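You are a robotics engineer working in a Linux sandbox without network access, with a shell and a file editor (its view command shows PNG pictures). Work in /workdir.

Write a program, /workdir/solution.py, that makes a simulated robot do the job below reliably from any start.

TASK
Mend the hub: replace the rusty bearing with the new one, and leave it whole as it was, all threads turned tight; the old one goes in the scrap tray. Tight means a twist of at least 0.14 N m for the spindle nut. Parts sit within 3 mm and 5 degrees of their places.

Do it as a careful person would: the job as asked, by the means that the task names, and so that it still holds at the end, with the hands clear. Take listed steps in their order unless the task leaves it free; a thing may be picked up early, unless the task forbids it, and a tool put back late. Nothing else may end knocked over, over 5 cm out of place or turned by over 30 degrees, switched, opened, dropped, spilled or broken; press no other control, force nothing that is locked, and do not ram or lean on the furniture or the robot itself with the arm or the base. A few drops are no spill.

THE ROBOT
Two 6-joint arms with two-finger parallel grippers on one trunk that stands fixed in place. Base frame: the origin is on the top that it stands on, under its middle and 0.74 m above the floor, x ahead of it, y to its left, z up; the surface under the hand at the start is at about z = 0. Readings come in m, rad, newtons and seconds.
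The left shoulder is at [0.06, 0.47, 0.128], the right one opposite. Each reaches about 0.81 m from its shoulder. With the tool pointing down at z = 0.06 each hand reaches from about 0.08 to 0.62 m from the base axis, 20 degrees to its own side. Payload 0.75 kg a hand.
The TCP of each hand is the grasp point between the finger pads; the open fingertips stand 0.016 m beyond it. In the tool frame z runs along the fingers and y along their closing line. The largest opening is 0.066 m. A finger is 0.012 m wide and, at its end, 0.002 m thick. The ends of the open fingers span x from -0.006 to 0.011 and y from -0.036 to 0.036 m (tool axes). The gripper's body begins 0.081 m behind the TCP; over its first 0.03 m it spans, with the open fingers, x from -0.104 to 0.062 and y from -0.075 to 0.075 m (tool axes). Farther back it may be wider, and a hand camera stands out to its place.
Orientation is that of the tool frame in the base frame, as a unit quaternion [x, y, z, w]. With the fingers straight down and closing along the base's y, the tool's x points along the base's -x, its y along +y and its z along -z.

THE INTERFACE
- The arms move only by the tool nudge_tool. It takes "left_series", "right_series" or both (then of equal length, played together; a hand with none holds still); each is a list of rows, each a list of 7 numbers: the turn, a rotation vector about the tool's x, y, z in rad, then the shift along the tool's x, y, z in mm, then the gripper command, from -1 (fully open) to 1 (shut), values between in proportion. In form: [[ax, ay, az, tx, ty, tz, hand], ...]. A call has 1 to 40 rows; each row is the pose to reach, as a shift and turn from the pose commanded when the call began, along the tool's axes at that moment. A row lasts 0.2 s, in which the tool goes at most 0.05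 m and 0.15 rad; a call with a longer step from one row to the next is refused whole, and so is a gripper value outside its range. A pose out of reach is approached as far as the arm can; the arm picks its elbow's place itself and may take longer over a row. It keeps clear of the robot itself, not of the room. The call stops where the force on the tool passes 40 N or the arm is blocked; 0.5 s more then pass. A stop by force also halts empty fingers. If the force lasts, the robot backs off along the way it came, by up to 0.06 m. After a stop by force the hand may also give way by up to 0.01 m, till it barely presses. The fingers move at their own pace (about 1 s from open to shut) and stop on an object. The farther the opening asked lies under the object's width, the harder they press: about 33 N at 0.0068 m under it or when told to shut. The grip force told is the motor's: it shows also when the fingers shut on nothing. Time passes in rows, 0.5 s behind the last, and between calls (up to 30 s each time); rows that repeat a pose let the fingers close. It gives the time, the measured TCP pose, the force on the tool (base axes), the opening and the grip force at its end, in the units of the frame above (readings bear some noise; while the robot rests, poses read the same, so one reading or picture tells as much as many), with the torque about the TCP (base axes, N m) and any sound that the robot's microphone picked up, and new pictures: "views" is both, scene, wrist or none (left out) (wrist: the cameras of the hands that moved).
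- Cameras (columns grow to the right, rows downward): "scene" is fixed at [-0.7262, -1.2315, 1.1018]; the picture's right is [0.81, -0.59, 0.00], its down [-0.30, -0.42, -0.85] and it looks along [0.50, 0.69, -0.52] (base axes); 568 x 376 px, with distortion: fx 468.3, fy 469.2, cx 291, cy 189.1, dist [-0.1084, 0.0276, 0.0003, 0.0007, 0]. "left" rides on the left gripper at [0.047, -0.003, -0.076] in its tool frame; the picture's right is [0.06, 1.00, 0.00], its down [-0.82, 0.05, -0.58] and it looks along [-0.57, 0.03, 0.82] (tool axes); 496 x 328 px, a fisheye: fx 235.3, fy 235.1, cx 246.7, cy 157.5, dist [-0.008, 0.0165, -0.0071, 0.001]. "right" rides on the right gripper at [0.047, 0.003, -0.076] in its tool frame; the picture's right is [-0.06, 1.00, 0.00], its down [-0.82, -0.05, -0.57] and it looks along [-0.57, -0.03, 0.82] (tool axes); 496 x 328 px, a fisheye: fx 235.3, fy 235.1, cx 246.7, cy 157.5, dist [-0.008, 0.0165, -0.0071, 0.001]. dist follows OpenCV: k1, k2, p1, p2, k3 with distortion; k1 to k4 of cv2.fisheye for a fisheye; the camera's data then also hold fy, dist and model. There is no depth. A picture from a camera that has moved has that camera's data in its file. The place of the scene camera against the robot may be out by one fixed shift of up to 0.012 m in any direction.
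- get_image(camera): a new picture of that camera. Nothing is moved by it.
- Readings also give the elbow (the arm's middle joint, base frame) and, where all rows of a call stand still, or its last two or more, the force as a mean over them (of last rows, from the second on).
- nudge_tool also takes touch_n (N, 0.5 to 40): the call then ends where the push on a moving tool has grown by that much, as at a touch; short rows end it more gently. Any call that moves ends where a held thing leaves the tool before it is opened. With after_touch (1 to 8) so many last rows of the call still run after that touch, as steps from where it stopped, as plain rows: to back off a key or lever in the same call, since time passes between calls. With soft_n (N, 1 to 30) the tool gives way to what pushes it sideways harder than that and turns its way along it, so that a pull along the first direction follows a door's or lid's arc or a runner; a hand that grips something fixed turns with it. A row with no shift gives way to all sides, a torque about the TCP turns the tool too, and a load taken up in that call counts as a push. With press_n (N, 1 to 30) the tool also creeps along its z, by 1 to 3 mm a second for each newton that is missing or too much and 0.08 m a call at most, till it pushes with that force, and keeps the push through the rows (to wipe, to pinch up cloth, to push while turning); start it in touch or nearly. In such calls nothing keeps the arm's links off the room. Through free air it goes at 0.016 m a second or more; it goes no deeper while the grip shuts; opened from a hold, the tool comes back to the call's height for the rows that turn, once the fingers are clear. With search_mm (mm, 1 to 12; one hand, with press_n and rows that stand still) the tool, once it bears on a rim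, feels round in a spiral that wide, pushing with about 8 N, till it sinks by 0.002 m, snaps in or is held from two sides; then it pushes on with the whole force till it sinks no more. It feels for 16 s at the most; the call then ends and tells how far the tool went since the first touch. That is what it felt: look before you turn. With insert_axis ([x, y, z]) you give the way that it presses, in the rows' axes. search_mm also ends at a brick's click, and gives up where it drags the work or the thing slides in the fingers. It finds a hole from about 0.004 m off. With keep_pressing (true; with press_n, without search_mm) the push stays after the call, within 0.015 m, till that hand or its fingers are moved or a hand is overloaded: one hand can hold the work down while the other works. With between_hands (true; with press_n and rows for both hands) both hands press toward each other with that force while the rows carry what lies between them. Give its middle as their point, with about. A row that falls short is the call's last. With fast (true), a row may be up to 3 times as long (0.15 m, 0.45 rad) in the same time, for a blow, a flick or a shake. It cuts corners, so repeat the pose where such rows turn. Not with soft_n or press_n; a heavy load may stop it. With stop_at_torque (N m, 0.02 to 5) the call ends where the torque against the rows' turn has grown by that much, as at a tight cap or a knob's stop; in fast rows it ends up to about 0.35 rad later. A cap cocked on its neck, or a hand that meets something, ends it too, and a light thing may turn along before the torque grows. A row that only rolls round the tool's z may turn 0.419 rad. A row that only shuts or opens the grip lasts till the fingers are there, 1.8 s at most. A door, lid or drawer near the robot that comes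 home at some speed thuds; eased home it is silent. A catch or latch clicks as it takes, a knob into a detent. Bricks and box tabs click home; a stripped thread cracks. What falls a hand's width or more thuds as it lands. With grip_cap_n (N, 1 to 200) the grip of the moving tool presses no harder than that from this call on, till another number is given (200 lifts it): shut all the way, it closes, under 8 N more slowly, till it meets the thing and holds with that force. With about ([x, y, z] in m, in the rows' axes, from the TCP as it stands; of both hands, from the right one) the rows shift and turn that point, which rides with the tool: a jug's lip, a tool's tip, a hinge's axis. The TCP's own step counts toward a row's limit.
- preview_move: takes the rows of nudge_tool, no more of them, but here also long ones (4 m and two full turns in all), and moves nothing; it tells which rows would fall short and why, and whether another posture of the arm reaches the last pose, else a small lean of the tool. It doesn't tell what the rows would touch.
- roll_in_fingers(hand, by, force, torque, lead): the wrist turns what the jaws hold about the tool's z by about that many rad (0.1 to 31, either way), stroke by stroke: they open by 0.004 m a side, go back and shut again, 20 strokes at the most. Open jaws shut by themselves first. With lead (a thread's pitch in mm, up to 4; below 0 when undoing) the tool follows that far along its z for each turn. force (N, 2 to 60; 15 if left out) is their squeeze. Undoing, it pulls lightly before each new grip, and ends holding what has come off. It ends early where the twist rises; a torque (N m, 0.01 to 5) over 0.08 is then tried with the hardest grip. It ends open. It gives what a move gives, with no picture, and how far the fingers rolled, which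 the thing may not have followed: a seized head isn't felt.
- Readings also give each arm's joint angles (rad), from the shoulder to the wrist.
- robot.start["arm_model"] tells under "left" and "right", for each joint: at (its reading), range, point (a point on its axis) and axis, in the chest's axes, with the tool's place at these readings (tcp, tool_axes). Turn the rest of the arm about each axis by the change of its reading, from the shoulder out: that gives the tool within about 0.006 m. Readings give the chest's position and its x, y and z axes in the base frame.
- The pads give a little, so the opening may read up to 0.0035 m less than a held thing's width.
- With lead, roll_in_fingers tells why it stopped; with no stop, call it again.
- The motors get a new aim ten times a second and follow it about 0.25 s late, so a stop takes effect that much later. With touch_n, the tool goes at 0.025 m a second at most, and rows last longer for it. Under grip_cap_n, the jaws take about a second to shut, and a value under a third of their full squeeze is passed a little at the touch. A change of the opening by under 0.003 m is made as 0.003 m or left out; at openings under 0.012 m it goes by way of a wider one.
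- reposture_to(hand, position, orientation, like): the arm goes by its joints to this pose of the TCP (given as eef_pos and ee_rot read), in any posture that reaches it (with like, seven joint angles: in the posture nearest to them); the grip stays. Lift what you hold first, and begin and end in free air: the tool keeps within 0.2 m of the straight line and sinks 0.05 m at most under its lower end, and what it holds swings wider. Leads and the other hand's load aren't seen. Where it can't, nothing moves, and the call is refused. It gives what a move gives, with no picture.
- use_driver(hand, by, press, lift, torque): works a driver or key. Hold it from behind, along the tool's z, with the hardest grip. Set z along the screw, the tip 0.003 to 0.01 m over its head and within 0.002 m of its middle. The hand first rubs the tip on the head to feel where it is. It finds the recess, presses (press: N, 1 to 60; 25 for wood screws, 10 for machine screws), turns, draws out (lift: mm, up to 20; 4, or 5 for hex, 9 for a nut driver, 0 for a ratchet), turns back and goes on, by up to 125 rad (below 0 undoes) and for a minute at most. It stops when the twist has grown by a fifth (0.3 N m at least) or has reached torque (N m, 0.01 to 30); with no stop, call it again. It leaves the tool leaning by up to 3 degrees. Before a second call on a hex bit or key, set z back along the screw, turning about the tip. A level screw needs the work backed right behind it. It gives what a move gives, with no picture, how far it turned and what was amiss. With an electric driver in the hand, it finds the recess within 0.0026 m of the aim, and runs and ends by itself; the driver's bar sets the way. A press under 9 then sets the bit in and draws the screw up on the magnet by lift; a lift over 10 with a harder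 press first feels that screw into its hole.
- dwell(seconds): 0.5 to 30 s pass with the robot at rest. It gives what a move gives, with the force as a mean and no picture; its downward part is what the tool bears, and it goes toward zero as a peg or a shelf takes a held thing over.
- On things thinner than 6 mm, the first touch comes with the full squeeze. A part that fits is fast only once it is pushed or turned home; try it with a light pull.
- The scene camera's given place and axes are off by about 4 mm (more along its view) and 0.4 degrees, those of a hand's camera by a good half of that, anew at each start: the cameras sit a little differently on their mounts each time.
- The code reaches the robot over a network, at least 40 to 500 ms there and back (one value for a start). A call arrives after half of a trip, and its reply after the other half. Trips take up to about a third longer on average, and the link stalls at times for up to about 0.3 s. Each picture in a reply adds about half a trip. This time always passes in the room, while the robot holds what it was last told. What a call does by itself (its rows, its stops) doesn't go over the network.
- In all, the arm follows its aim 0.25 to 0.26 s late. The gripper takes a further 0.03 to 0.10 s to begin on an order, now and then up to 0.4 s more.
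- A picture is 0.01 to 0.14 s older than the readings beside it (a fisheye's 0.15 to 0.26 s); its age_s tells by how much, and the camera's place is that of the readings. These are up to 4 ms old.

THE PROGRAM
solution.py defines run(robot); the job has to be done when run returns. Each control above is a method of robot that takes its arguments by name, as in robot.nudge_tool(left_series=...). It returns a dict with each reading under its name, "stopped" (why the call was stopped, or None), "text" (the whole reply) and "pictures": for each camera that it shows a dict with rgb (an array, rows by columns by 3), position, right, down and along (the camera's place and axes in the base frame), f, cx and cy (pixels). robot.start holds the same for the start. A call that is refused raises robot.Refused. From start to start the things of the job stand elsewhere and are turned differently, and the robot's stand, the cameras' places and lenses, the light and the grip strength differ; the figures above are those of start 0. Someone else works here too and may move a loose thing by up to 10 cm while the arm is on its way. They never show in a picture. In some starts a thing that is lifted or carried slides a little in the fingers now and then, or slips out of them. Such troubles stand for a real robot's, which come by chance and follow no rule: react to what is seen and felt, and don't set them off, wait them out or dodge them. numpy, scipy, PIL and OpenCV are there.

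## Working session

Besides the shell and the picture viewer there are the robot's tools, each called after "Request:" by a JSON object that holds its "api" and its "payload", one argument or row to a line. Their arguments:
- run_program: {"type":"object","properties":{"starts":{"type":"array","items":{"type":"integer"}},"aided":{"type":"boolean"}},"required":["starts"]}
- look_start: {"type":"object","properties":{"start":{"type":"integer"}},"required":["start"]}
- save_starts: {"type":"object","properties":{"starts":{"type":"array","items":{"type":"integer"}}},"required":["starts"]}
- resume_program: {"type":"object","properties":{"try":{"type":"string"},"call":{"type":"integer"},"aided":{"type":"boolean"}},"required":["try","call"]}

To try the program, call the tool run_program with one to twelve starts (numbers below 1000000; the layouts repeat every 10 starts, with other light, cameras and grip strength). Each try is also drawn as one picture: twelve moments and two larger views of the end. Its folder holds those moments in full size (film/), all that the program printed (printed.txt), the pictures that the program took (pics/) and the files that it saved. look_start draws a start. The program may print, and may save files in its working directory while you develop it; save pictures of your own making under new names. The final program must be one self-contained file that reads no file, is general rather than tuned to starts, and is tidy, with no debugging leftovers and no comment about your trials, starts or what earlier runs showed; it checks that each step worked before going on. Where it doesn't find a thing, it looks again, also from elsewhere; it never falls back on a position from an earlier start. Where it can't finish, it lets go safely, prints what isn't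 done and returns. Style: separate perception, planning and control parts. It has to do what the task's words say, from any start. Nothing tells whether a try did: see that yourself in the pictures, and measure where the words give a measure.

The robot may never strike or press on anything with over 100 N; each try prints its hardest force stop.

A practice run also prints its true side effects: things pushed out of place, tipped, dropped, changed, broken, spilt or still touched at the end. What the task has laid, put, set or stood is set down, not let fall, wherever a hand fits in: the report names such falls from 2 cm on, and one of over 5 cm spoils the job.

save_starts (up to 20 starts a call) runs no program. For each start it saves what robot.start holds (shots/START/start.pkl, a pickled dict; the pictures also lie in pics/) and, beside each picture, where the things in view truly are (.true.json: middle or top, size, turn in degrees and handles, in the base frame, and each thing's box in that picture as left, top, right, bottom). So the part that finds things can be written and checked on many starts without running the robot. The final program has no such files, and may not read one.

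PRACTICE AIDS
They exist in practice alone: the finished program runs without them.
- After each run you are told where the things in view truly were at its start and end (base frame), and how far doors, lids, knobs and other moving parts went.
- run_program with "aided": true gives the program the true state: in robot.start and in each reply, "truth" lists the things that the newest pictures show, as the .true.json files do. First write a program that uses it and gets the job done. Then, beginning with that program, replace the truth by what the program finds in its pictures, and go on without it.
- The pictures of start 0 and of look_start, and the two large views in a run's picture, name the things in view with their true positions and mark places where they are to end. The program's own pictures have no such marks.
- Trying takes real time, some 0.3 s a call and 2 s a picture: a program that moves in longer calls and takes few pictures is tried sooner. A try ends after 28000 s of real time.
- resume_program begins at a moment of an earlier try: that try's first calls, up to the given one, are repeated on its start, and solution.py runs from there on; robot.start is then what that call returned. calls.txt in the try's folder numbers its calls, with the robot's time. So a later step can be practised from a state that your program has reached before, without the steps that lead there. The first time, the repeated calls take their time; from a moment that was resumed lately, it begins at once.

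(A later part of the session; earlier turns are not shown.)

```bash
cd /workdir && cat src/20_plan.py src/43_scout.py
```

```text
# ---------------------------------------------------------------- planning

TALL = 0.28
MAST = np.zeros(3)
MAST_RADIUS = 0.04
STUD_YAW = 1.4
STUD_LEAN = 0.49
STUD_OPENING = 0.024
PAD = np.array([FINGER_MIDDLE, 0.0, 0.007])
HUB_HIGH = SPINDLE_TOP + 0.016
HUB_LOW = 0.07
LEAN_RANGE = -0.75, 0.6
ROLLS = np.radians(np.arange(-135, 136, 15))
ASKEW = 0.15
ASIDE = 0.022


def hand_points(opening):
    """Points in the tool frame that outline the fingers, their rail, the cameras and the wrist."""
    half = [[FINGER_MIDDLE, opening / 2 + 0.003, FINGER_REACH], [0.062, 0.015, -0.07]]
    half += [[x * width, opening / 2 + out, z] for x in (-1, 1) for width, out, z in
             ((0.014, 0.015, -0.01), (0.028, 0.028, -0.045))]
    half += [[x, y, -0.075] for x in (-0.03, 0.0, 0.03) for y in (0.025, 0.05, 0.075)]
    half += [[x, y, -0.085] for x in (-0.104, -0.085, -0.065, -0.045) for y in (0.0, 0.024)]
    half += [[-0.104, y, -0.115] for y in (0.0, 0.024)]
    half += [[x, 0.035, z] for x in (-0.035, 0.035) for z in (-0.13, -0.17, -0.21)]
    return np.vstack([half, np.array(half) * [1, -1, 1]])


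def grasp_over(foot, tips, yaw):
    """The hand with its fingers down round an axis, their tips at some height over its foot."""
    axes = hand_axes(yaw)
    return Pose(foot + (tips + FINGER_REACH) * UP - FINGER_MIDDLE * axes[:, 0], axes)


def grasp_round(part, pose, yaw, lean):
    """The hand with its fingertips just past the middle of a part."""
    axes = hand_axes(yaw, lean)
    past = part.height / 2 - part.grip + 0.003 * np.sin(pose.tilt)
    return Pose(part.middle(pose) + axes @ [-FINGER_MIDDLE, 0.0, past - FINGER_REACH], axes)


def steadied(pose):
    """A pose without the small tilt that the camera lends an upright thing."""
    return Pose(pose.place, turn(pose.yaw * UP), pose.score) if pose.tilt < ASKEW else pose


def squared(part, pose, yaw):
    """The nearest yaw at which the jaws meet a part squarely: across its axis, or on its flats."""
    if np.sin(pose.tilt) > ASKEW:
        return yaw + wrap(bearing_of(pose.axes[:, 2]) - yaw, np.pi)
    return yaw + wrap(pose.yaw - np.pi / 2 - yaw, part.shape.period) if part.shape.period else yaw


@dataclass
class Load:
    """A part in the fingers, with its pose in the tool frame."""
    part: Part
    pose: Pose

    @property
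    def lean(self):
        """How the hand has to lean for the part to stand upright."""
        return float(np.arctan2(self.pose.axes[0, 2], -self.pose.axes[2, 2]))

    def hand_over(self, place, yaw, tilt=0.0):
        """The hand that holds the part with its lowest point at a place, as upright as it can or at a tilt."""
        axes = hand_axes(yaw, np.clip(self.lean * (abs(self.lean) > 0.05) + tilt, *LEAN_RANGE))
        middle = place + self.part.extent(Pose(place, axes).carry(self.pose).tilt) * UP
        return Pose(middle - axes @ self.part.middle(self.pose), axes)


def leaning(arm, place):
    """The hand leaning out to its own side, where its camera looks straight down."""
    return Pose(np.asarray(place, float), hand_axes(arm.outward * STUD_YAW, STUD_LEAN))


def stud_near(hub, angle):
    """The heading of that stud of a hub which lies nearest to a heading."""
    return angle + wrap(hub.yaw - angle, np.pi / 2)


def stud_grasp(arm, hub, angle):
    """The left hand on the stud near a heading, or the right hand on the stud opposite."""
    stud = hub.apply(arm.outward * STUD_CIRCLE * heading(stud_near(hub, angle) - hub.yaw) + HUB.grip * UP)
    return leaning(arm, stud - leaning(arm, stud).axes @ PAD)


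def posts_of(part, pose):
    """The room that a part takes, as upright posts."""
    if part is not HUB:
        return [(part.middle(pose), part.radius + 0.005, max(part.span(pose)[1], 0.02))]
    studs = [pose.apply(STUD_CIRCLE * heading(k * np.pi / 2)) for k in range(4)]
    return [(place, radius, pose.place[2] + height) for place, radius, height in
            [(pose.place, HUB.radius + 0.003, FLANGE_TOP), (pose.place, 0.03, HUB.height),
             *((stud, 0.009, STUD_TOP) for stud in studs)]]


def tray_cells(tray, margin=0.0):
    return (np.abs((GRID - tray.place) @ tray.axes)[..., :2] < TRAY_SIZE / 2 + margin).all(axis=2)


def distance_to(cells):
    return CELL * cv2.distanceTransform((~cells).astype(np.uint8), cv2.DIST_L2, 5)


def shortfall(value, wanted):
    return np.maximum(wanted - value, 0.0)


@dataclass
class HubPlan:
    """Where the hub waits, the heading near which the left hand takes a stud, and how awkward that is."""
    spot: np.ndarray
    angle: float
    cost: float


class Bench:
    """What is known of the bench: the spindle's foot, the bare wood, the tray, and where the parts are."""

    def __init__(self):
        self.axis = self.free = self.tray = self.hub_plan = None
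        self.places, self.lost, self.bad_spots, self.misses = {}, {}, [], []

    def seat(self, part):
        return Pose(self.axis + part.seat * UP)

    def on_bench(self, part):
        return part in self.places and part.span(self.places[part])[0] < 0.02

    def in_tray(self, part):
        offset = self.tray.local(self.places[part]).place
        return self.on_bench(part) and (np.abs(offset[:2]) < TRAY_SIZE / 2 - 0.012).all()

    def in_line(self, pose):
        return pose.tilt < ASKEW and apart(pose.place, self.axis) < 0.005

    def in_seat(self, part, pose):
        return self.in_line(pose) and abs(pose.place[2] - part.seat) < 0.005

    def threaded(self, part):
        """Whether a part is upright round the spindle."""
        return part in self.places and self.in_line(self.places[part])

    def seated(self, part):
        return part in self.places and self.in_seat(part, self.places[part])

    def lookalikes(self, part):
        """The parts round the spindle whose edges may be taken for those of a grey ring."""
        return {other: pose for other, pose in self.places.items()
                if other is not part and self.threaded(other) and other.seat + other.height > part.seat - 0.005}

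    def miss(self, part):
        """Note that a part was not where it seemed to be."""
        if part in self.places:
            self.misses.append((part, part.middle(self.places[part])))

    def belief(self, part, pose, last):
        """How likely a find is: more so where the part was last, unless it has been missed there."""
        misses = sum(other is part and norm(place - part.middle(pose)) < 0.008 for other, place in self.misses)
        stayed = last is not None and norm(part.middle(pose) - part.middle(last)) < 0.006 + 0.1 * part.radius
        return part.merit(pose) + (-0.12 * misses if misses else 0.08 * stayed)

    def set_hub(self, place):
        """Note where the hub stands. The outer bearing rides in it, unless it lies on the bench."""
        self.places[HUB] = replace(self.places[HUB], place=place)
        if not self.on_bench(OUTER):
            self.places[OUTER] = Pose(place + (OUTER.seat - HUB.seat) * UP)

    def clear_of_rim(self, hand):
        """A hand's pose, raised a little if its fingertips would close on the hub's barrel."""
        hub, tips = self.places.get(HUB), hand.along(FINGER_REACH)
        rise = hub.place[2] + HUB.height + 0.0015 - tips[2] if hub and apart(tips, hub.place) < 0.03 else 0.0
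        return hand.shifted(rise * UP) if 0.0 < rise < 0.012 else hand

    def top(self):
        """The height of the highest thing on the spindle."""
        return max([SPINDLE_TOP] + [part.span(pose)[1] for part, pose in self.places.items()])

    def open_to(self, part):
        """The cells where a part may have come to lie: on or by the wood, the tray and the fixture."""
        cells = (distance_to(self.free) < 0.03) | tray_cells(self.tray) | cells_round(self.axis, ROUND_FIXTURE)
        cells &= ~cells_round(self.axis, 0.03) & ~cells_round(MAST, MAST_RADIUS + 0.01)
        for other in filter(self.on_bench, self.places):
            cells &= ~cells_round(other.middle(self.places[other]), min(other.radius, 0.03)) | (other is part)
        return cells

    def small_posts(self):
        """The room that the spindle's stack and the small parts on the bench take."""
        parked = [part for part in self.places if self.on_bench(part) and part is not HUB]
        return [(self.axis, CAP.radius, CAP.seat + CAP.height),
                *(post for part in parked for post in posts_of(part, self.places[part]))]

    def planner(self, without=(), posts=()):
        taken = [post for part, pose in self.places.items() if part not in without for post in posts_of(part, pose)]
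        return Planner(self, [*taken, *posts])

    def hub_parking(self, arms, without=(), angles=None):
        stack = [part for part in self.places if part is HUB or not self.on_bench(part)]
        return self.planner([*stack, *without]).hub_parking(arms, self.places[HUB], angles)

    def parking(self, arms, part):
        """A spot for a small part that leaves room for the hub."""
        kept = [] if self.on_bench(HUB) else [(self.hub_plan.spot, HUB.radius + 0.01, HUB.height)]
        return self.planner(posts=kept).parking(arms, part)


class Planner:
    """Finds room on the bench for parts and hands. Posts are (place, radius, height)."""

    LEVELS = np.array([0.001, 0.015, 0.036, 0.05, 0.075, 0.101, 0.115, 0.15, TALL + 0.005])

    def __init__(self, bench, posts):
        axis, tray = bench.axis, bench.tray
        low = cells_round(axis, ROUND_FIXTURE) | tray_cells(tray, 0.03)
        heights = np.where(bench.free, 0.0, np.where(low, 0.013, TALL))
        heights[tray_cells(tray)] = TRAY_HEIGHT
        heights[tray_cells(tray, -0.012)] = TRAY_FLOOR
        fixed = [(MAST, MAST_RADIUS, 2 * TALL), (axis, 0.025, RUSTY.seat), (axis, 0.012, SPINDLE_TOP)]
        for place, radius, height in fixed + posts:
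            heights = np.maximum(heights, height * cells_round(place, radius))
        self.axis = axis
        self.distances = np.array([distance_to(heights >= level) - distance_to(heights < level)
                                   for level in self.LEVELS])
        usable = np.all([self.distances[0] > 0.025, *(~cells_round(spot, 0.025) for spot in bench.bad_spots)], axis=0)
        self.spots = GRID[::2, ::2][usable[::2, ::2]]

    def room(self, points):
        """How far each point is from the nearest thing that stands higher than it."""
        cells = np.round((points - GRID[0, 0])[..., :2] / CELL).astype(int)
        cells = np.clip(cells, 0, np.array(GRID.shape[:2]) - 1)
        level = np.maximum(np.searchsorted(self.LEVELS, points[..., 2] - 0.005) - 1, 0)
        return self.distances[level, cells[..., 0], cells[..., 1]]

    def hand_room(self, pose, opening, shifts=np.zeros((1, 3))):
        return self.room(pose.apply(hand_points(opening)) + shifts[:, None]).min(axis=1)

    def awkwardness(self, arm, hand, opening):
        """How much room a hand lacks, and a little for a wrist that is far from mid roll."""
        lacks = shortfall(self.room(hand.apply(hand_points(opening))), 0.035)
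        roll = abs(wrap(hand_yaw(hand.axes) - arm.chain.facing(hand.place)))
        return lacks.max() + lacks.mean() + 0.003 * roll + 0.1 * shortfall(-roll, -2.6)

    def roomiest(self, arm, place, hand_at, opening):
        """Of the hand's poses over a place at all yaws, the one with the most room."""
        return min((hand_at(arm.chain.facing(place) + roll) for roll in ROLLS),
                   key=lambda hand: self.awkwardness(arm, hand, opening))

    def viewpoints(self, arm, place):
        """Two poses side by side a little above a place, as low and as upright as there is room for; or none."""
        for lean, above in product((0.0, 0.55), (0.025, 0.05, 0.09)):
            all_axes = [hand_axes(arm.chain.facing(place) + roll, lean) for roll in ROLLS]
            pairs = [[Pose(place + above * UP + axes @ [0.0, aside, -FINGER_REACH], axes) for aside in (-ASIDE, ASIDE)]
                     for axes in all_axes]
            pairs = [pair for pair in pairs if min(self.hand_room(hand, FULL_OPENING)[0] for hand in pair) >= 0.01]
            if pairs:
                return min(pairs, key=lambda pair: sum(self.awkwardness(arm, hand, FULL_OPENING) for hand in pair))
        return []

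    def grasp(self, arm, part, pose, opening, failed):
        """The yaw and lean at which to take a part: along its axis if there is room, and not as it has failed."""
        choices, atop = [], part.middle(pose)[2] > OUTER.seat + OUTER.height
        for roll in ROLLS:
            yaw = squared(part, pose, arm.chain.facing(pose.place) + roll)
            along = np.arctan2(pose.axes[:, 2] @ heading(yaw), pose.axes[2, 2]) * (pose.tilt > ASKEW)
            for lean in (0.0,) if atop else (np.clip(along, *LEAN_RANGE), 0.0, -0.35, 0.3, *LEAN_RANGE):
                hand = grasp_round(part, pose, yaw, lean)
                cost = self.awkwardness(arm, hand, opening) + 0.02 * abs(lean - along) + 0.015 * (lean != along)
                cost += sum(0.05 * shortfall(norm(turn_vector(hand.axes @ axes.T)), 0.6) for axes in failed)
                choices.append((cost, yaw, lean))
        return min(choices)[1:]

    def detour(self, arm, start, end):
        """A pose halfway between two others, set aside if the hand needs room on the way."""
        middle = arm.chain.between(start, end, 2)[0]
        across = heading(bearing_of(end.place - start.place) + np.pi / 2)

        def cost(aside):
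            via = middle.shifted(aside * across)
            way = arm.chain.between(start, via, 5) + arm.chain.between(via, end, 5)
            room = [self.hand_room(pose, FULL_OPENING)[0] for pose in way]
            return shortfall(np.array(room), 0.03).sum() + 0.05 * abs(aside)

        return middle.shifted(min((0.0, 0.03, -0.03, 0.06, -0.06), key=cost) * across)

    def parking(self, arms, part):
        """A free spot near the spindle where these arms reach a small part."""
        hands = [grasp_over(np.zeros(3), part.grip, yaw) for yaw in np.arange(-np.pi, np.pi, np.pi / 6)]
        room = np.max([self.hand_room(hand, FULL_OPENING, self.spots) for hand in hands], axis=0)
        lacks = 2 * shortfall(self.room(self.spots), part.radius + 0.03) + shortfall(room, 0.03)
        for arm in arms:
            out = np.linalg.norm((self.spots - arm.chain.shoulder)[:, :2], axis=1)
            lacks += shortfall(out, 0.2) + shortfall(-out, -0.47 if len(arms) == 1 else -0.53)
        return self.spots[np.argmin(10 * lacks + np.linalg.norm(self.spots - self.axis, axis=1))]

    def hub_parking(self, arms, hub, angles):
        """A free spot that both hands reach with the hub, and which studs they take, unless that is given."""
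        choices = []
        for angle in angles or (np.pi / 2 - 0.25, np.pi / 2 + 0.25):
            lacks = (shortfall(self.room(self.spots), 0.055)
                     + shortfall(self.room(self.spots + 0.022 * UP), HUB.radius + 0.02))
            strain = np.zeros(len(self.spots))
            for arm in arms:
                hand = stud_grasp(arm, replace(hub, place=np.zeros(3)), angle)
                wrist = hand.along(-WRIST_BEHIND) + HUB_LOW * UP
                reach = np.linalg.norm(self.spots + wrist - arm.chain.shoulder, axis=1)
                lacks += shortfall(self.hand_room(hand, STUD_OPENING, self.spots), 0.02) + shortfall(-reach, -0.57)
                strain = np.maximum(strain, reach)
            cost = 30 * lacks + strain + 8 * shortfall(-strain, -0.525) + np.linalg.norm(self.spots - self.axis, axis=1)
            choices.append(HubPlan(self.spots[cost.argmin()], angle, cost.min()))
        return min(choices, key=lambda plan: plan.cost)


class Scout:
    """Moves the hands' cameras about to learn where things are."""

    def __init__(self, hands, bench):
        self.hands, self.bench = hands, bench
        self.earlier = []

    def nearest(self, place):
        return min(self.hands, key=lambda hand: apart(hand.chain.shoulder, place))

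    def hand_for(self, place):
        """The hand that does the fine work on the spindle, if it reaches a place; else the other."""
        near = self.nearest(self.bench.axis)
        return near if apart(near.chain.shoulder, place) < 0.535 else self.nearest(place)

    def find_hub(self):
        lead_together({hand: Pose(at_height(hand.pose.place, max(hand.pose.place[2], 0.32)), hand.pose.axes)
                       for hand in self.hands}, 0.03)
        stand_by(*self.hands)
        for x, y in ((0.15, 0.06), (0.25, 0.1), (0.15, 0.22)):
            for hand in self.hands:
                hand.move(leaning(hand, [x, hand.outward * y, 0.32]))
                hub = find_capped_hub(hand.look())
                if hub.score > SEEN:
                    self.bench.places[HUB] = hand.levelled(hub)
                stand_by(hand)
                if hub.score > SEEN:
                    return
        raise Trouble("the hub is not to be seen")

    def calibrate_on_hub(self, hand, goal):
        """Learn a hand's errors at a pose over the capped hub; the first look of all fixes the spindle's axis."""
        bench = self.bench
        for count in range(4):
            hand.settle(goal, 0.002)
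            guess = Pose(at_height(bench.places[HUB].place, HUB.seat))
            hub = fit_hub(hand.look(), guess, 0.025, 0.015, 0.2, capped=True)
            if hub.score < SEEN:
                raise Trouble(f"the {hand.side} camera does not make out the hub")
            if bench.axis is None:
                bench.axis = at_height(hand.levelled(hub).place, 0.0)
            bench.places[HUB] = Pose(bench.seat(HUB).place, turn(hub.yaw * UP))
            hand.calibrate(hub, bench.seat(HUB).place)
            if count and hub.score > SURE and hub.tilt < 0.02:
                break

    def calibrate_on_fixture(self, hand):
        hand.set_jaws(FULL_OPENING)
        for radius, lean in ((0.015, 0.12), (0.004, 0.04)):
            hand.travel(hand.over_spindle(SPINDLE_TOP + 0.02))
            fixture = fit_fixture(hand.look(), Pose(self.bench.axis), radius, radius, lean)
            if fixture.score < SEEN:
                raise Trouble(f"the {hand.side} camera does not make out the spindle")
            hand.calibrate(fixture, self.bench.axis)

    def survey(self):
        """Four views of the whole bench from above."""
        axis, views = self.bench.axis, []
        stand_by(*self.hands)
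        for hand in self.hands:
            hand.move(leaning(hand, [axis[0], axis[1] / 2 + hand.outward * 0.11, 0.32]))
            views.append(hand.look())
            stand_by(hand)
            views.append(hand.look())
        return views

    def remember(self):
        """Keep how the bench looks, to tell later where a part has fallen."""
        self.earlier = [looks_of(view) for view in self.survey()]

    def map_bench(self):
        """Find the bare wood, the tray and the new bearing."""
        bench, views = self.bench, self.survey()
        tray = find_tray(views)
        if tray.score < 0.6 and bench.tray is None:
            raise Trouble("the scrap tray is not to be seen")
        bench.free, bench.tray = free_wood(views, bench.axis), tray if tray.score >= 0.6 else bench.tray
        fresh = best_of(find_upright(views, FRESH, bench.open_to(FRESH)))
        if fresh.score > SEEN:
            bench.places[FRESH] = fresh
        else:
            self.locate(FRESH)
        for part in filter(bench.on_bench, bench.places):
            bench.free |= cells_round(bench.places[part].place, part.radius + 0.015) & ~tray_cells(bench.tray)
        self.earlier = [looks_of(view) for view in views]

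    def examine(self, part, guesses, radius, depth):
        """Look closely from two sides; the best of the guesses that is not some other part."""
        bench, top = self.bench, max(part.span(guess)[1] for guess in guesses)
        place = at_height(np.mean([part.middle(guess) for guess in guesses], axis=0), top)
        hand, views = self.hand_for(place), []
        hand.set_jaws(FULL_OPENING)
        for goal in bench.planner().viewpoints(hand, place):
            hand.travel(goal, 0.004)
            views.append(hand.look_for(part))
        if not views:
            raise Trouble("there is no room to look")
        pose = fit_twice(views, part, guesses, radius, depth)
        for other, known in bench.places.items():
            alike = other.shape is part.shape or bench.on_bench(other) and other is not HUB
            if alike and norm(part.middle(pose) - other.middle(known)) < other.radius:
                return best_of([])
        return pose

    def examine_at(self, part, place):
        guesses = [pose for tilt in part.rests for pose in part.poses(place, tilt)]
        return self.examine(part, guesses, max(0.02, 0.6 * part.radius), 0.012)

    def see_seat(self, hand, part):
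        """Look closely for a part in its place on the spindle."""
        hand.set_jaws(FULL_OPENING)
        hand.travel(hand.over_spindle(max(SPINDLE_TOP, part.seat + part.height) + 0.02), 0.003)
        shape = with_tubes(part.shape, SPINDLE_TUBES, part.seat)
        return fit(hand.look_for(part), shape, self.bench.seat(part), 0.003, 0.006, 0.03)

    def spindle_looks(self, part):
        heights = np.arange(part.seat, SPINDLE_TOP + 0.006, 0.01)
        tilts = [0.0] if part is HUB else np.arange(0.0, 0.9, 0.2)
        perched = [pose for z in heights for tilt in tilts for pose in part.poses(self.bench.axis + z * UP, tilt)]
        yield partial(self.examine, part, perched, 0.01, 0.005)
        yield partial(self.see_seat, self.nearest(self.bench.axis), part)

    def bench_looks(self, part):
        views, allowed = self.survey(), self.bench.open_to(part)
        standing = [pose.place for pose in find_upright(views, part, allowed)]
        for view in views:
            for post in self.bench.small_posts():
                view.hide_post(*post)
        for place in find_changes(self.earlier, views, part, allowed)[:4] + standing[:3]:
            yield partial(self.examine_at, part, place)

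    def flange_looks(self, part):
        for angle in np.arange(np.pi / 4, 2 * np.pi, np.pi / 2) if HUB in self.bench.places else []:
            yield partial(self.examine_at, part, self.bench.places[HUB].apply(0.046 * heading(angle) + FLANGE_TOP * UP))

    def locate(self, part):
        """Find a part that is not where it was thought to be: near there, on the spindle, the bench or the hub."""
        bench, best = self.bench, best_of([])
        last = bench.lost[part] = bench.places.pop(part, None) or bench.lost.get(part)
        expected = last is not None and apart(part.middle(last), bench.axis) < 0.015
        searches = [self.spindle_looks(part), self.bench_looks(part)][::1 if expected else -1]
        if last is not None and not expected:
            searches.insert(0, [partial(self.examine_at, part, at_height(part.middle(last), part.span(last)[0]))])
        belief = partial(bench.belief, part, last=last)
        for look in chain(*searches, self.flange_looks(part)):
            with suppress(Trouble):
                best = max(best, look(), key=lambda pose: (pose.score > SEEN, belief(pose)))
            if belief(best) > SURE:
                break
        if best.score < SEEN:
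            raise Trouble(f"the {part.name} is not to be seen")
        bench.places[part] = steadied(best)
        if bench.seated(part):
            bench.places[part].place = bench.seat(part).place

    def confirm(self, hand, part):
        """Make sure that a part sits in its place on the spindle."""
        bench = self.bench
        bench.places[part] = self.see_seat(hand, part)
        if bench.places[part].score < SEEN or not bench.seated(part):
            self.locate(part)
        if not bench.seated(part):
            raise Trouble(f"the {part.name} is not in its place")
        bench.places[part] = bench.seat(part)

    def see_tray(self, hand):
        """Look at the tray from above, and note if it has been moved; gives the view."""
        bench = self.bench
        hand.travel(grasp_over(bench.tray.place, 0.17, hand.chain.facing(bench.tray.place)), 0.01)
        view = hand.look()
        tray = find_tray([view])
        if 0.7 < tray.score < 1.4 and apart(tray.place, bench.tray.place) > 0.025:
            bench.tray = tray
        return view
```

```bash
cd /workdir && cat src/13_find.py src/42_hub.py src/11_hand.py
```

```text
def fit(view, shape, guess, radius, depth, lean=0.01):
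    """The best pose of a shape within radius of a guess and within depth of its height."""
    spread = np.r_[[2 * radius] * 2, max(depth, 0.0005) / 2, lean, lean, 0.2]
    rough = [pose for spin in np.arange(0, shape.period or 0.1, 0.13)
             for pose in search(view, shape, replace(guess, axes=guess.axes @ turn(spin * UP)), radius, depth)]
    return best_of(refine(view, shape, pose, spread, Pose(guess.place, pose.axes))
                   for pose in sorted(rough, key=lambda pose: -pose.score)[:4])


def fit_leaning(view, base, tip, guess, radius, depth, lean):
    """A tall thing by its base and then by its tip, which shows how it leans."""
    low, high = base.points[:, 2].mean(), tip.points[:, 2].mean()
    foot = fit(view, base, guess, radius, depth, min(lean, 0.04))
    head = fit(view, tip, foot, 0.003 + (high - low) * lean, 0.0)
    axes = turn_between(foot.axes[:, 2], unit(head.along(high) - foot.along(low))) @ foot.axes
    return Pose(foot.along(low) - low * axes[:, 2], axes)


def fit_hub(view, guess, radius, depth, lean=0.03, spin=np.pi / 4, capped=False):
    """The hub by its flange and its top, which may be the cap; then by its studs as well."""
    base, top, tubes = HUB_RINGS[:2], HUB_RINGS[2:], HUB_TUBES
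    if capped:
        lift = CAP.seat - HUB.seat
        top = [(points + lift * UP, tangents) for points, tangents in CAP_RINGS]
        tubes = [(0.0, 0.026, FLANGE_TOP, 0.072), (0.0, 0.0215, 0.0, 0.028 + lift)]
    flange, tip, rims, whole = (Shape.of(*outlines, tubes=tubes) for outlines in
                                (base, top, [*base, *top], [*base, *top, *stud_outlines()]))
    spread = np.r_[[0.004] * 3, min(lean, 0.06), min(lean, 0.06), 0.1]
    poses = [fit(view, rims, guess, radius, depth, min(lean, 0.04))]
    if lean > 0.04:
        poses.append(fit_leaning(view, flange, tip, guess, radius, depth, lean))
        poses.append(fit_leaning(view, flange, tip, poses[-1], 0.004, 0.004, 0.06))
    return best_of(refine(view, whole, refine(view, whole, best_spin(view, whole, pose, spin), spread), spread)
                   for pose in poses)


def fit_part(view, part, guess, radius, depth, lean=0.02):
    """A part near a guess. Only where it stands upright is it tried at every spin."""
    if part is HUB:
        return fit_hub(view, guess, radius, depth)
    return fit(view, part.shape if guess.tilt < 1 else replace(part.shape, period=0.0), guess, radius, depth, lean)


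def fit_twice(views, part, guesses, radius, depth):
    """The pose of a part that two views agree on best. Parallax between them and a wrong colour count against it."""
    fits = sorted((fit_part(views[0], part, guess, radius, depth, 0.04) for guess in guesses), key=part.merit)
    shape, base = replace(part.shape, period=0.0), unit(views[1].camera.place - views[0].camera.place)
    agreed = []
    for first in fits[-24:]:
        second = fit(views[1], shape, first, 0.003, 0.002, 0.04)
        parallax = abs((part.middle(second) - part.middle(first)) @ base)
        doubt = 50 * max(parallax - 0.002, 0.0) + 1.2 * max(off_colour(views[0], part, first) - 0.12, 0.0)
        agreed.append(replace(first, score=np.sqrt(first.score * second.score) - doubt))
    return max(agreed, key=part.merit)


def fit_held(view, part, guess, hand):
    """A part in the fingers of a hand: near a guess, unless it is seen much better slid or tipped."""
    shape, middle = replace(part.shape, period=0.0), part.middle(guess)
    fits = [(0.0, fit(view, shape, guess, 0.004, 0.003, 0.02))]
    for angle in np.arange(-4, 5) * 0.2 if fits[0][1].score < SURE else []:
        spin = turn(angle * hand.axes[:, 1])
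        pose = fit(view, shape, Pose(middle + spin @ (guess.place - middle), spin @ guess.axes), 0.007, 0.009, 0.03)
        _, y, z = part.middle(hand.local(pose))
        if abs(y) < 0.002 and z < FINGER_REACH + part.extent(pose.tilt):
            fits.append((0.08 + 0.2 * abs(angle), pose))
    return max(fits, key=lambda entry: entry[1].score - entry[0])[1]


def fit_fixture(view, guess, radius, depth, lean):
    """The bare fixture, by its plate and the spindle's tip."""
    rough = fit_leaning(view, BARE_PLATE, SPINDLE_TIP, guess, radius, depth, lean)
    return refine(view, FIXTURE, rough, np.r_[[0.004] * 3, 0.03, 0.03, 0.1])


def hide_stack(view, axis, places):
    """Leave the edges of the spindle's tip and of the parts known to be round it out of a view."""
    outlines, tubes = [(SPINDLE_TIP.points, SPINDLE_TIP.tangents)], list(SPINDLE_TUBES)
    for part, pose in places.items():
        outlines.append((pose.apply(part.shape.points) - axis, part.shape.tangents @ pose.axes.T))
        tubes += [(inner, outer, foot + part.seat, top + part.seat) for inner, outer, foot, top in part.shape.tubes]
    stack = Shape.of(*outlines, tubes=tubes)
    view.hide_edges(stack, fit(view, stack, Pose(axis), 0.004, 0.003, 0.02))


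def blobs(mask, least):
    """The cells of each patch of a mask that has some size, the largest first."""
    count, labels, stats, _ = cv2.connectedComponentsWithStats(mask.astype(np.uint8))
    order = sorted(range(1, count), key=lambda k: -stats[k, cv2.CC_STAT_AREA])
    return [np.argwhere(labels == k) for k in order if stats[k, cv2.CC_STAT_AREA] >= least]


def find_capped_hub(view):
    """The hub under the red patch that looks most like it."""
    red = (view.chroma[..., 0] > 0.55) & (view.chroma[..., 1] < 0.4 * view.chroma[..., 0]) & (view.usable > 0)
    places = [view.on_level(cells.mean(axis=0)[::-1], CAP.seat + 0.025) for cells in blobs(red, 150)[:3]]
    return best_of(fit_hub(view, Pose(at_height(place, HUB.seat)), 0.02, 0.015, 0.2, capped=True) for place in places)


def off_colour(view, part, pose):
    """How far the colour at a pose is from that of a part."""
    pixels = view.project(pose.apply(circle(0.8 * part.radius, part.height / 2)[0]))
    colours = sample(view.tint, pixels)[sample(view.usable, pixels) > 0.99]
    return norm(np.minimum(np.median(colours, axis=0), RED[0]) - part.colour) if part.colour and len(colours) else 0.0


def oddness(view, z):
    """For each cell, from 0 to 1, how unlike bare wood it looks at a height."""
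    shade = cv2.medianBlur(np.clip(view.bright, 0, 255).astype(np.uint8), 51)
    odd = np.maximum(np.linalg.norm(view.tint, axis=2) / 0.2, np.abs(np.log((view.bright + 5) / (shade + 5.0))) / 0.5)
    return sample((np.minimum(odd, 1) * view.usable).astype(np.float32), view.project(GRID + z * UP))


def peaks(values, least, allowed):
    """The places where a map is higher than all round, the highest first."""
    cells = np.argwhere((values >= cv2.dilate(values, np.ones((7, 7)))) & (values > least) & allowed)
    return [GRID[tuple(cell)] for cell in sorted(cells, key=lambda cell: -values[tuple(cell)])]


def find_upright(views, part, allowed):
    """The poses in which some view shows a part standing on the bench, the likeliest first."""
    poses, found, size = [], [], part.radius / CELL
    for view in views:
        odd = oddness(view, part.height / 2)
        patches = cv2.GaussianBlur(odd, (0, 0), 0.6 * size) - cv2.GaussianBlur(odd, (0, 0), 1.8 * size)
        poses += [fit_part(view, part, Pose(place), 0.012, 0.012, 0.01) for place in peaks(patches, 0.08, allowed)[:8]]
    for pose in sorted(poses, key=lambda pose: -pose.score):
        if pose.score > 0.3 and all(apart(pose.place, other.place) > 0.03 for other in found):
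            found.append(Pose(at_height(pose.place, 0.0), turn(pose.yaw * UP), pose.score))
    return found


def looks_of(view):
    """The colour of each cell just above the bench, and whether it is seen."""
    pixels = view.project(GRID + 0.01 * UP)
    return sample(np.dstack([view.chroma, 0.5 * np.log(view.bright + 6)]), pixels), sample(view.usable, pixels) > 0.99


def find_changes(earlier, views, part, allowed):
    """Where something of a part's size has appeared since the earlier looks from the same places."""
    change = seen = np.zeros(GRID.shape[:2])
    for (old, was_seen), view in zip(earlier, views):
        new, usable = looks_of(view)
        usable &= was_seen
        new -= np.median((new - old)[usable], axis=0)
        beyond = np.maximum(new - cv2.dilate(old, np.ones((3, 3))), cv2.erode(old, np.ones((3, 3))) - new)
        change = change + usable * np.clip(beyond.max(axis=2) / 0.15, 0, 1) * oddness(view, 0.01)
        seen = seen + usable
    return peaks(cv2.GaussianBlur(change / np.maximum(seen, 1.5), (0, 0), 0.6 * part.radius / CELL), 0.08, allowed)


def find_tray(views):
    """The yellow tray's pose, with the share of its area that was seen as its score."""
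    seen = yellow = np.zeros(GRID.shape[:2])
    for view in views:
        pixels = view.project(GRID + TRAY_HEIGHT * 0.8 * UP)
        usable, colour = sample(view.usable, pixels) > 0.99, sample(view.tint, pixels)
        seen, yellow = seen + usable, yellow + usable * (colour[..., 1] > 0.35) * (np.abs(colour[..., 0]) < 0.2)
    patches = blobs(closed(yellow > 0.45 * seen + 0.01, 0.01), 0.15 * TRAY_SIZE.prod() / CELL ** 2)
    if not patches:
        return Pose(np.zeros(3))
    middle, size, angle = cv2.minAreaRect(GRID[tuple(patches[0].T)][:, :2].astype(np.float32))
    yaw = np.radians(angle) + (size[0] < size[1]) * np.pi / 2
    return Pose(np.r_[middle, 0.0], turn(yaw * UP), float(np.prod(size) / TRAY_SIZE.prod()))


def free_wood(views, axis):
    """The cells that most views show as bare wood; round the hub, which hides them, one is enough."""
    seen = wood = np.zeros(GRID.shape[:2])
    for view in views:
        pixels = view.project(GRID)
        usable, colour = sample(view.usable, pixels) > 0.99, sample(view.tint, pixels)
        seen, wood = seen + usable, wood + usable * (np.abs(colour) < [0.12, 0.16]).all(axis=2)
    free = ~closed(wood <= 0.6 * seen * ~cells_round(axis, ROUND_FIXTURE), 0.01)
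    for cells in blobs(~free, 1):
        free[tuple(cells.T)] = len(cells) * CELL ** 2 < 0.003
    return free


def closed(mask, radius):
    size = 2 * round(radius / CELL) + 1
    disc = cv2.getStructuringElement(cv2.MORPH_ELLIPSE, (size, size))
    return cv2.morphologyEx(mask.astype(np.uint8), cv2.MORPH_CLOSE, disc) > 0


def cells_round(place, radius):
    return np.linalg.norm((GRID - place)[..., :2], axis=2) < radius


class HubCarrier:
    """Both hands on opposite studs of the hub, which is too heavy for one."""

    def __init__(self, hands, bench):
        self.hands, self.bench = hands, bench
        self.seen = self.homes = self.grips = None
        self.closed = []

    def places(self):
        return np.array([hand.pose.place for hand in self.hands])

    def foot(self):
        return (self.places() - self.grips).mean(axis=0)

    def holding(self):
        return [hand for hand in self.closed if abs(hand.opening - HUB.width) < 0.004]

    def check_hold(self):
        if self.holding() != self.hands:
            raise Trouble("a stud of the hub is not in the fingers")

    def sight(self, hand, guess, angle, close):
        """Bring a hand high or close over its stud, and look at the hub."""
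        above, opening, radius, spin = (0.03, STUD_OPENING, 0.005, 0.12) if close else (0.075, FULL_OPENING, 0.02, 0.8)
        hand.set_jaws(opening)
        hand.settle(stud_grasp(hand, guess, angle).shifted(above * UP), 0.002)
        hub = fit_hub(hand.look(), guess, radius, 0.003 + 0.4 * radius, spin=spin)
        if hub.score < SEEN:
            raise Trouble("the hub is not where it was")
        return hand.levelled(hub) if hub.tilt < 0.04 else hub

    def approach(self):
        """Bring the hands over opposite studs; gives the poses in which to grip them."""
        left, right = self.hands
        stand_by(left, right)
        hub = self.sight(left, self.bench.places[HUB], self.bench.hub_plan.angle, False)
        angle = stud_near(hub, self.bench.hub_plan.angle)
        rough = {left: hub, right: self.sight(right, steadied(hub), angle, False)}
        self.seen = {hand: self.sight(hand, rough[hand], angle, True) for hand in self.hands}
        return [stud_grasp(hand, self.seen[hand], angle) for hand in self.hands]

    def grip(self):
        """Take the studs at their roots. Where the hands were over the spindle is kept for putting the hub back."""
        goals = self.approach()
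        for hand, goal in zip(self.hands, goals):
            hand.settle(goal.shifted(0.004 * UP), 0.001, 0.01)
            hand.jaws(HUB.width + 0.006)
            hand.lower(goal.place[2] - 0.012, 0.003)
            hand.ease()
        self.closed = self.hands
        for hand in self.hands:
            hand.jaws(0.0)
            hand.anchor()
        middles = np.array([at_height((goals[0].place + goals[1].place) / 2, goal.place[2]) for goal in goals])
        if self.bench.threaded(HUB):
            self.homes = middles - at_height(self.bench.axis, self.bench.places[HUB].place[2])
        self.grips = self.homes + self.places() - middles
        self.check_hold()

    def gauge(self):
        """Look how far the studs have slid in the fingers, and allow for it; True if the hub still hangs well."""
        foot, scores, deep = self.foot(), [], True
        for hand, grip in zip(self.hands, self.grips):
            hub = fit_hub(hand.look(), replace(self.seen[hand], place=foot), 0.008, 0.012, 0.15, spin=0.15)
            pad = hub.local(Pose(hand.pose.apply(PAD))).place[2]
            scores.append(hub.score)
            if hub.score > SEEN and pad > HUB.grip + 0.002:
                grip[2] = pad - (hand.pose.axes @ PAD)[2]
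                deep &= pad < STUD_TOP - 0.007
        return deep and max(scores) > 0.7 * SEEN

    def move(self, *stages, step=0.008):
        """Lead both hands through their places, without pulling the hub between them."""
        for _ in range(3):
            gaps = np.array(stages) - self.places()
            line = unit(at_height(self.places()[0] - self.places()[1], 0.0))
            gaps -= ((gaps[:, 0] - gaps[:, 1]) @ line)[:, None, None] * np.outer([0.5, -0.5], line)
            goals = [{hand: hand.aim.shifted(gap) for hand, gap in zip(self.hands, pair)} for pair in gaps]
            arrived = lead_through(goals, step)
            self.check_hold()
            if arrived:
                return
            passed = np.linalg.norm(np.array(stages) - self.places(), axis=(1, 2)).argmin()
            stages, step = stages[passed:], step / 2
        raise Trouble("the hands were stopped with the hub")

    def carry(self, *feet, step=0.008):
        self.move(*(self.grips + foot for foot in feet), step=step)

    def way_to(self, spot):
        """The hub's foot from high over the spindle to low over a spot on the bench."""
        axis, away = self.bench.axis, at_height(spot, 0.0) - self.bench.axis
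        return [axis + HUB_HIGH * UP, axis + min(0.09, norm(away)) * unit(away) + HUB_HIGH * UP,
                axis + away + HUB_LOW * UP]

    def lift(self, *rises):
        """Raise the hub where it stands, and make sure of the hold before it goes any farther."""
        start = self.places()
        for rise in rises:
            self.move(start + rise * UP)
        if not self.gauge():
            raise Trouble("the hub has slid in the fingers")

    def put_down(self, depth):
        """Lower the hub till it is borne."""
        borne = lower_together(self.hands, depth, 0.004)
        lead_together({hand: hand.aim.shifted(-0.004 * UP) for hand in self.hands}, 0.004)
        self.check_hold()
        return borne

    def release(self, hands):
        self.closed = []
        ease_together(hands)
        for hand in hands:
            hand.jaws(STUD_OPENING)
        for hand in hands:
            hand.move(hand.pose.shifted(0.06 * UP), 0.01)

    def set_down(self, way):
        """Carry the hub along a way that ends over its waiting place, and stand it there."""
        bench, spot = self.bench, self.bench.hub_plan.spot
        self.carry(*way, spot + 0.03 * UP, step=0.012)
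        self.carry(spot + 0.02 * UP)
        if not self.put_down(0.06) or self.foot()[2] > 0.012:
            bench.bad_spots.append(spot)
            bench.hub_plan = bench.hub_parking(self.hands, angles=[bench.hub_plan.angle])
            raise Trouble("the hub does not come to stand")
        bench.set_hub(at_height(self.foot(), 0.0))
        self.release(self.hands)

    def to_bench(self):
        """Lift the hub off the spindle and stand it on its waiting place."""
        self.grip()
        self.lift(0.01, 0.025, 0.055)
        self.set_down(self.way_to(self.bench.hub_plan.spot))

    def thread_outer(self):
        """Circle the hub on its way down, so that the outer bearing in it finds the spindle's tip."""
        axis, top = self.bench.axis, SPINDLE_TOP - (OUTER.seat - HUB.seat) + 0.002
        circles = [axis + 0.003 * heading(k * np.pi / 3) + (top - 0.0007 * k) * UP for k in range(17)]
        self.carry(*circles, at_height(axis, circles[-1][2]), step=0.0016)
        self.carry(at_height(axis, circles[-1][2] - 0.004))

    def to_spindle(self):
        """Carry the hub from the bench over the spindle, and let it down to its seat."""
        bench = self.bench
        self.grip()
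        self.lift(0.012, 0.025)
        self.carry(*self.way_to(bench.places[HUB].place)[::-1], step=0.012)
        for height in (SPINDLE_TOP + 0.008, 0.1):
            self.carry(bench.axis + height * UP)
        self.gauge()
        for height in (0.095, 0.085, 0.079):
            self.carry(bench.axis + height * UP)
        self.thread_outer()
        for k in range(5):
            self.put_down(self.foot()[2] - HUB.seat + 0.03)
            if self.foot()[2] < HUB.seat + 0.005:
                bench.set_hub(bench.seat(HUB).place)
                self.release(self.hands)
                return
            for _ in range(2):
                self.carry(at_height(bench.axis + 0.003 * heading(k * np.pi / 2), self.foot()[2] + 0.006))
        raise Trouble("the hub does not go down")

    def let_down(self):
        """Lower the hub with whichever hands still have it, and let go. High in the air, both first take it aside."""
        bench, holding = self.bench, self.holding()
        if not holding:
            return
        foot = np.mean([hand.pose.place - self.grips[self.hands.index(hand)] for hand in holding], axis=0)
        on_spindle = apart(foot, bench.axis) < 0.012 and foot[2] < SPINDLE_TOP
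        if len(holding) == 1:
            holding[0].partner.clear()
        elif not on_spindle and (foot[2] > 0.04 or apart(foot, bench.places[HUB].place) > 0.02):
            rest = self.way_to(bench.hub_plan.spot)[1 + (apart(foot, bench.axis) > 0.07):]
            self.set_down([at_height(foot, max(foot[2], rest[0][2])), *rest])
            return
        bench.set_hub(bench.seat(HUB).place if on_spindle else at_height(foot, 0.0))
        for hand in holding:
            hand.anchor()
        for _ in range(2):
            if self.holding():
                lower_together(holding, holding[0].pose.place[2] - 0.03, 0.004)
        self.release(holding)


FULL_OPENING = 0.066
WRIST_BEHIND = 0.2
FINGER_REACH = 0.016
FINGER_MIDDLE = 0.0025


def fingertip_shape(opening):
    """The outline of both fingertips in the tool frame."""
    lines = []
    for side in (-1, 1):
        y = side * opening / 2
        lines += [line([0.0076, y, 0.016], [-0.0015, y, 0.016], 8),
                  line([-0.0015, y, 0.014], [-0.0107, y + side * 0.0027, -0.009], 12),
                  line([0.0089, y + side * 0.001, 0.016], [0.0133, y + side * 0.0142, -0.009], 16)]
    return Shape.of(*lines)


def finger_outlines(opening):
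    """Closed outlines in the tool frame that cover the fingers in a hand's picture."""
    outline = np.array([[0.008, 0.0, 0.016], [0.017, 0.025, -0.029], [0.024, 0.06, -0.035],
                        [0.0, 0.12, -0.07], [-0.06, 0.008, -0.085], [-0.0107, 0.0027, -0.009],
                        [-0.0015, 0.0, 0.016]]) + [0.0, opening / 2, 0.0]
    return outline, outline * [1, -1, 1]


def calibrate_mount(picture, mount, opening):
    """The camera's true place on the hand, from where it sees the fingertips."""
    view, shape = View(picture, mount), fingertip_shape(opening)
    origin, spread = Pose(np.zeros(3)), np.r_[[0.003] * 3, [0.0] * 3]
    best = best_of(refine(view, shape, rough, spread, origin) for rough in search(view, shape, origin, 0.008, 0.007))
    return Pose(mount.place - best.place, mount.axes, best.score)
```

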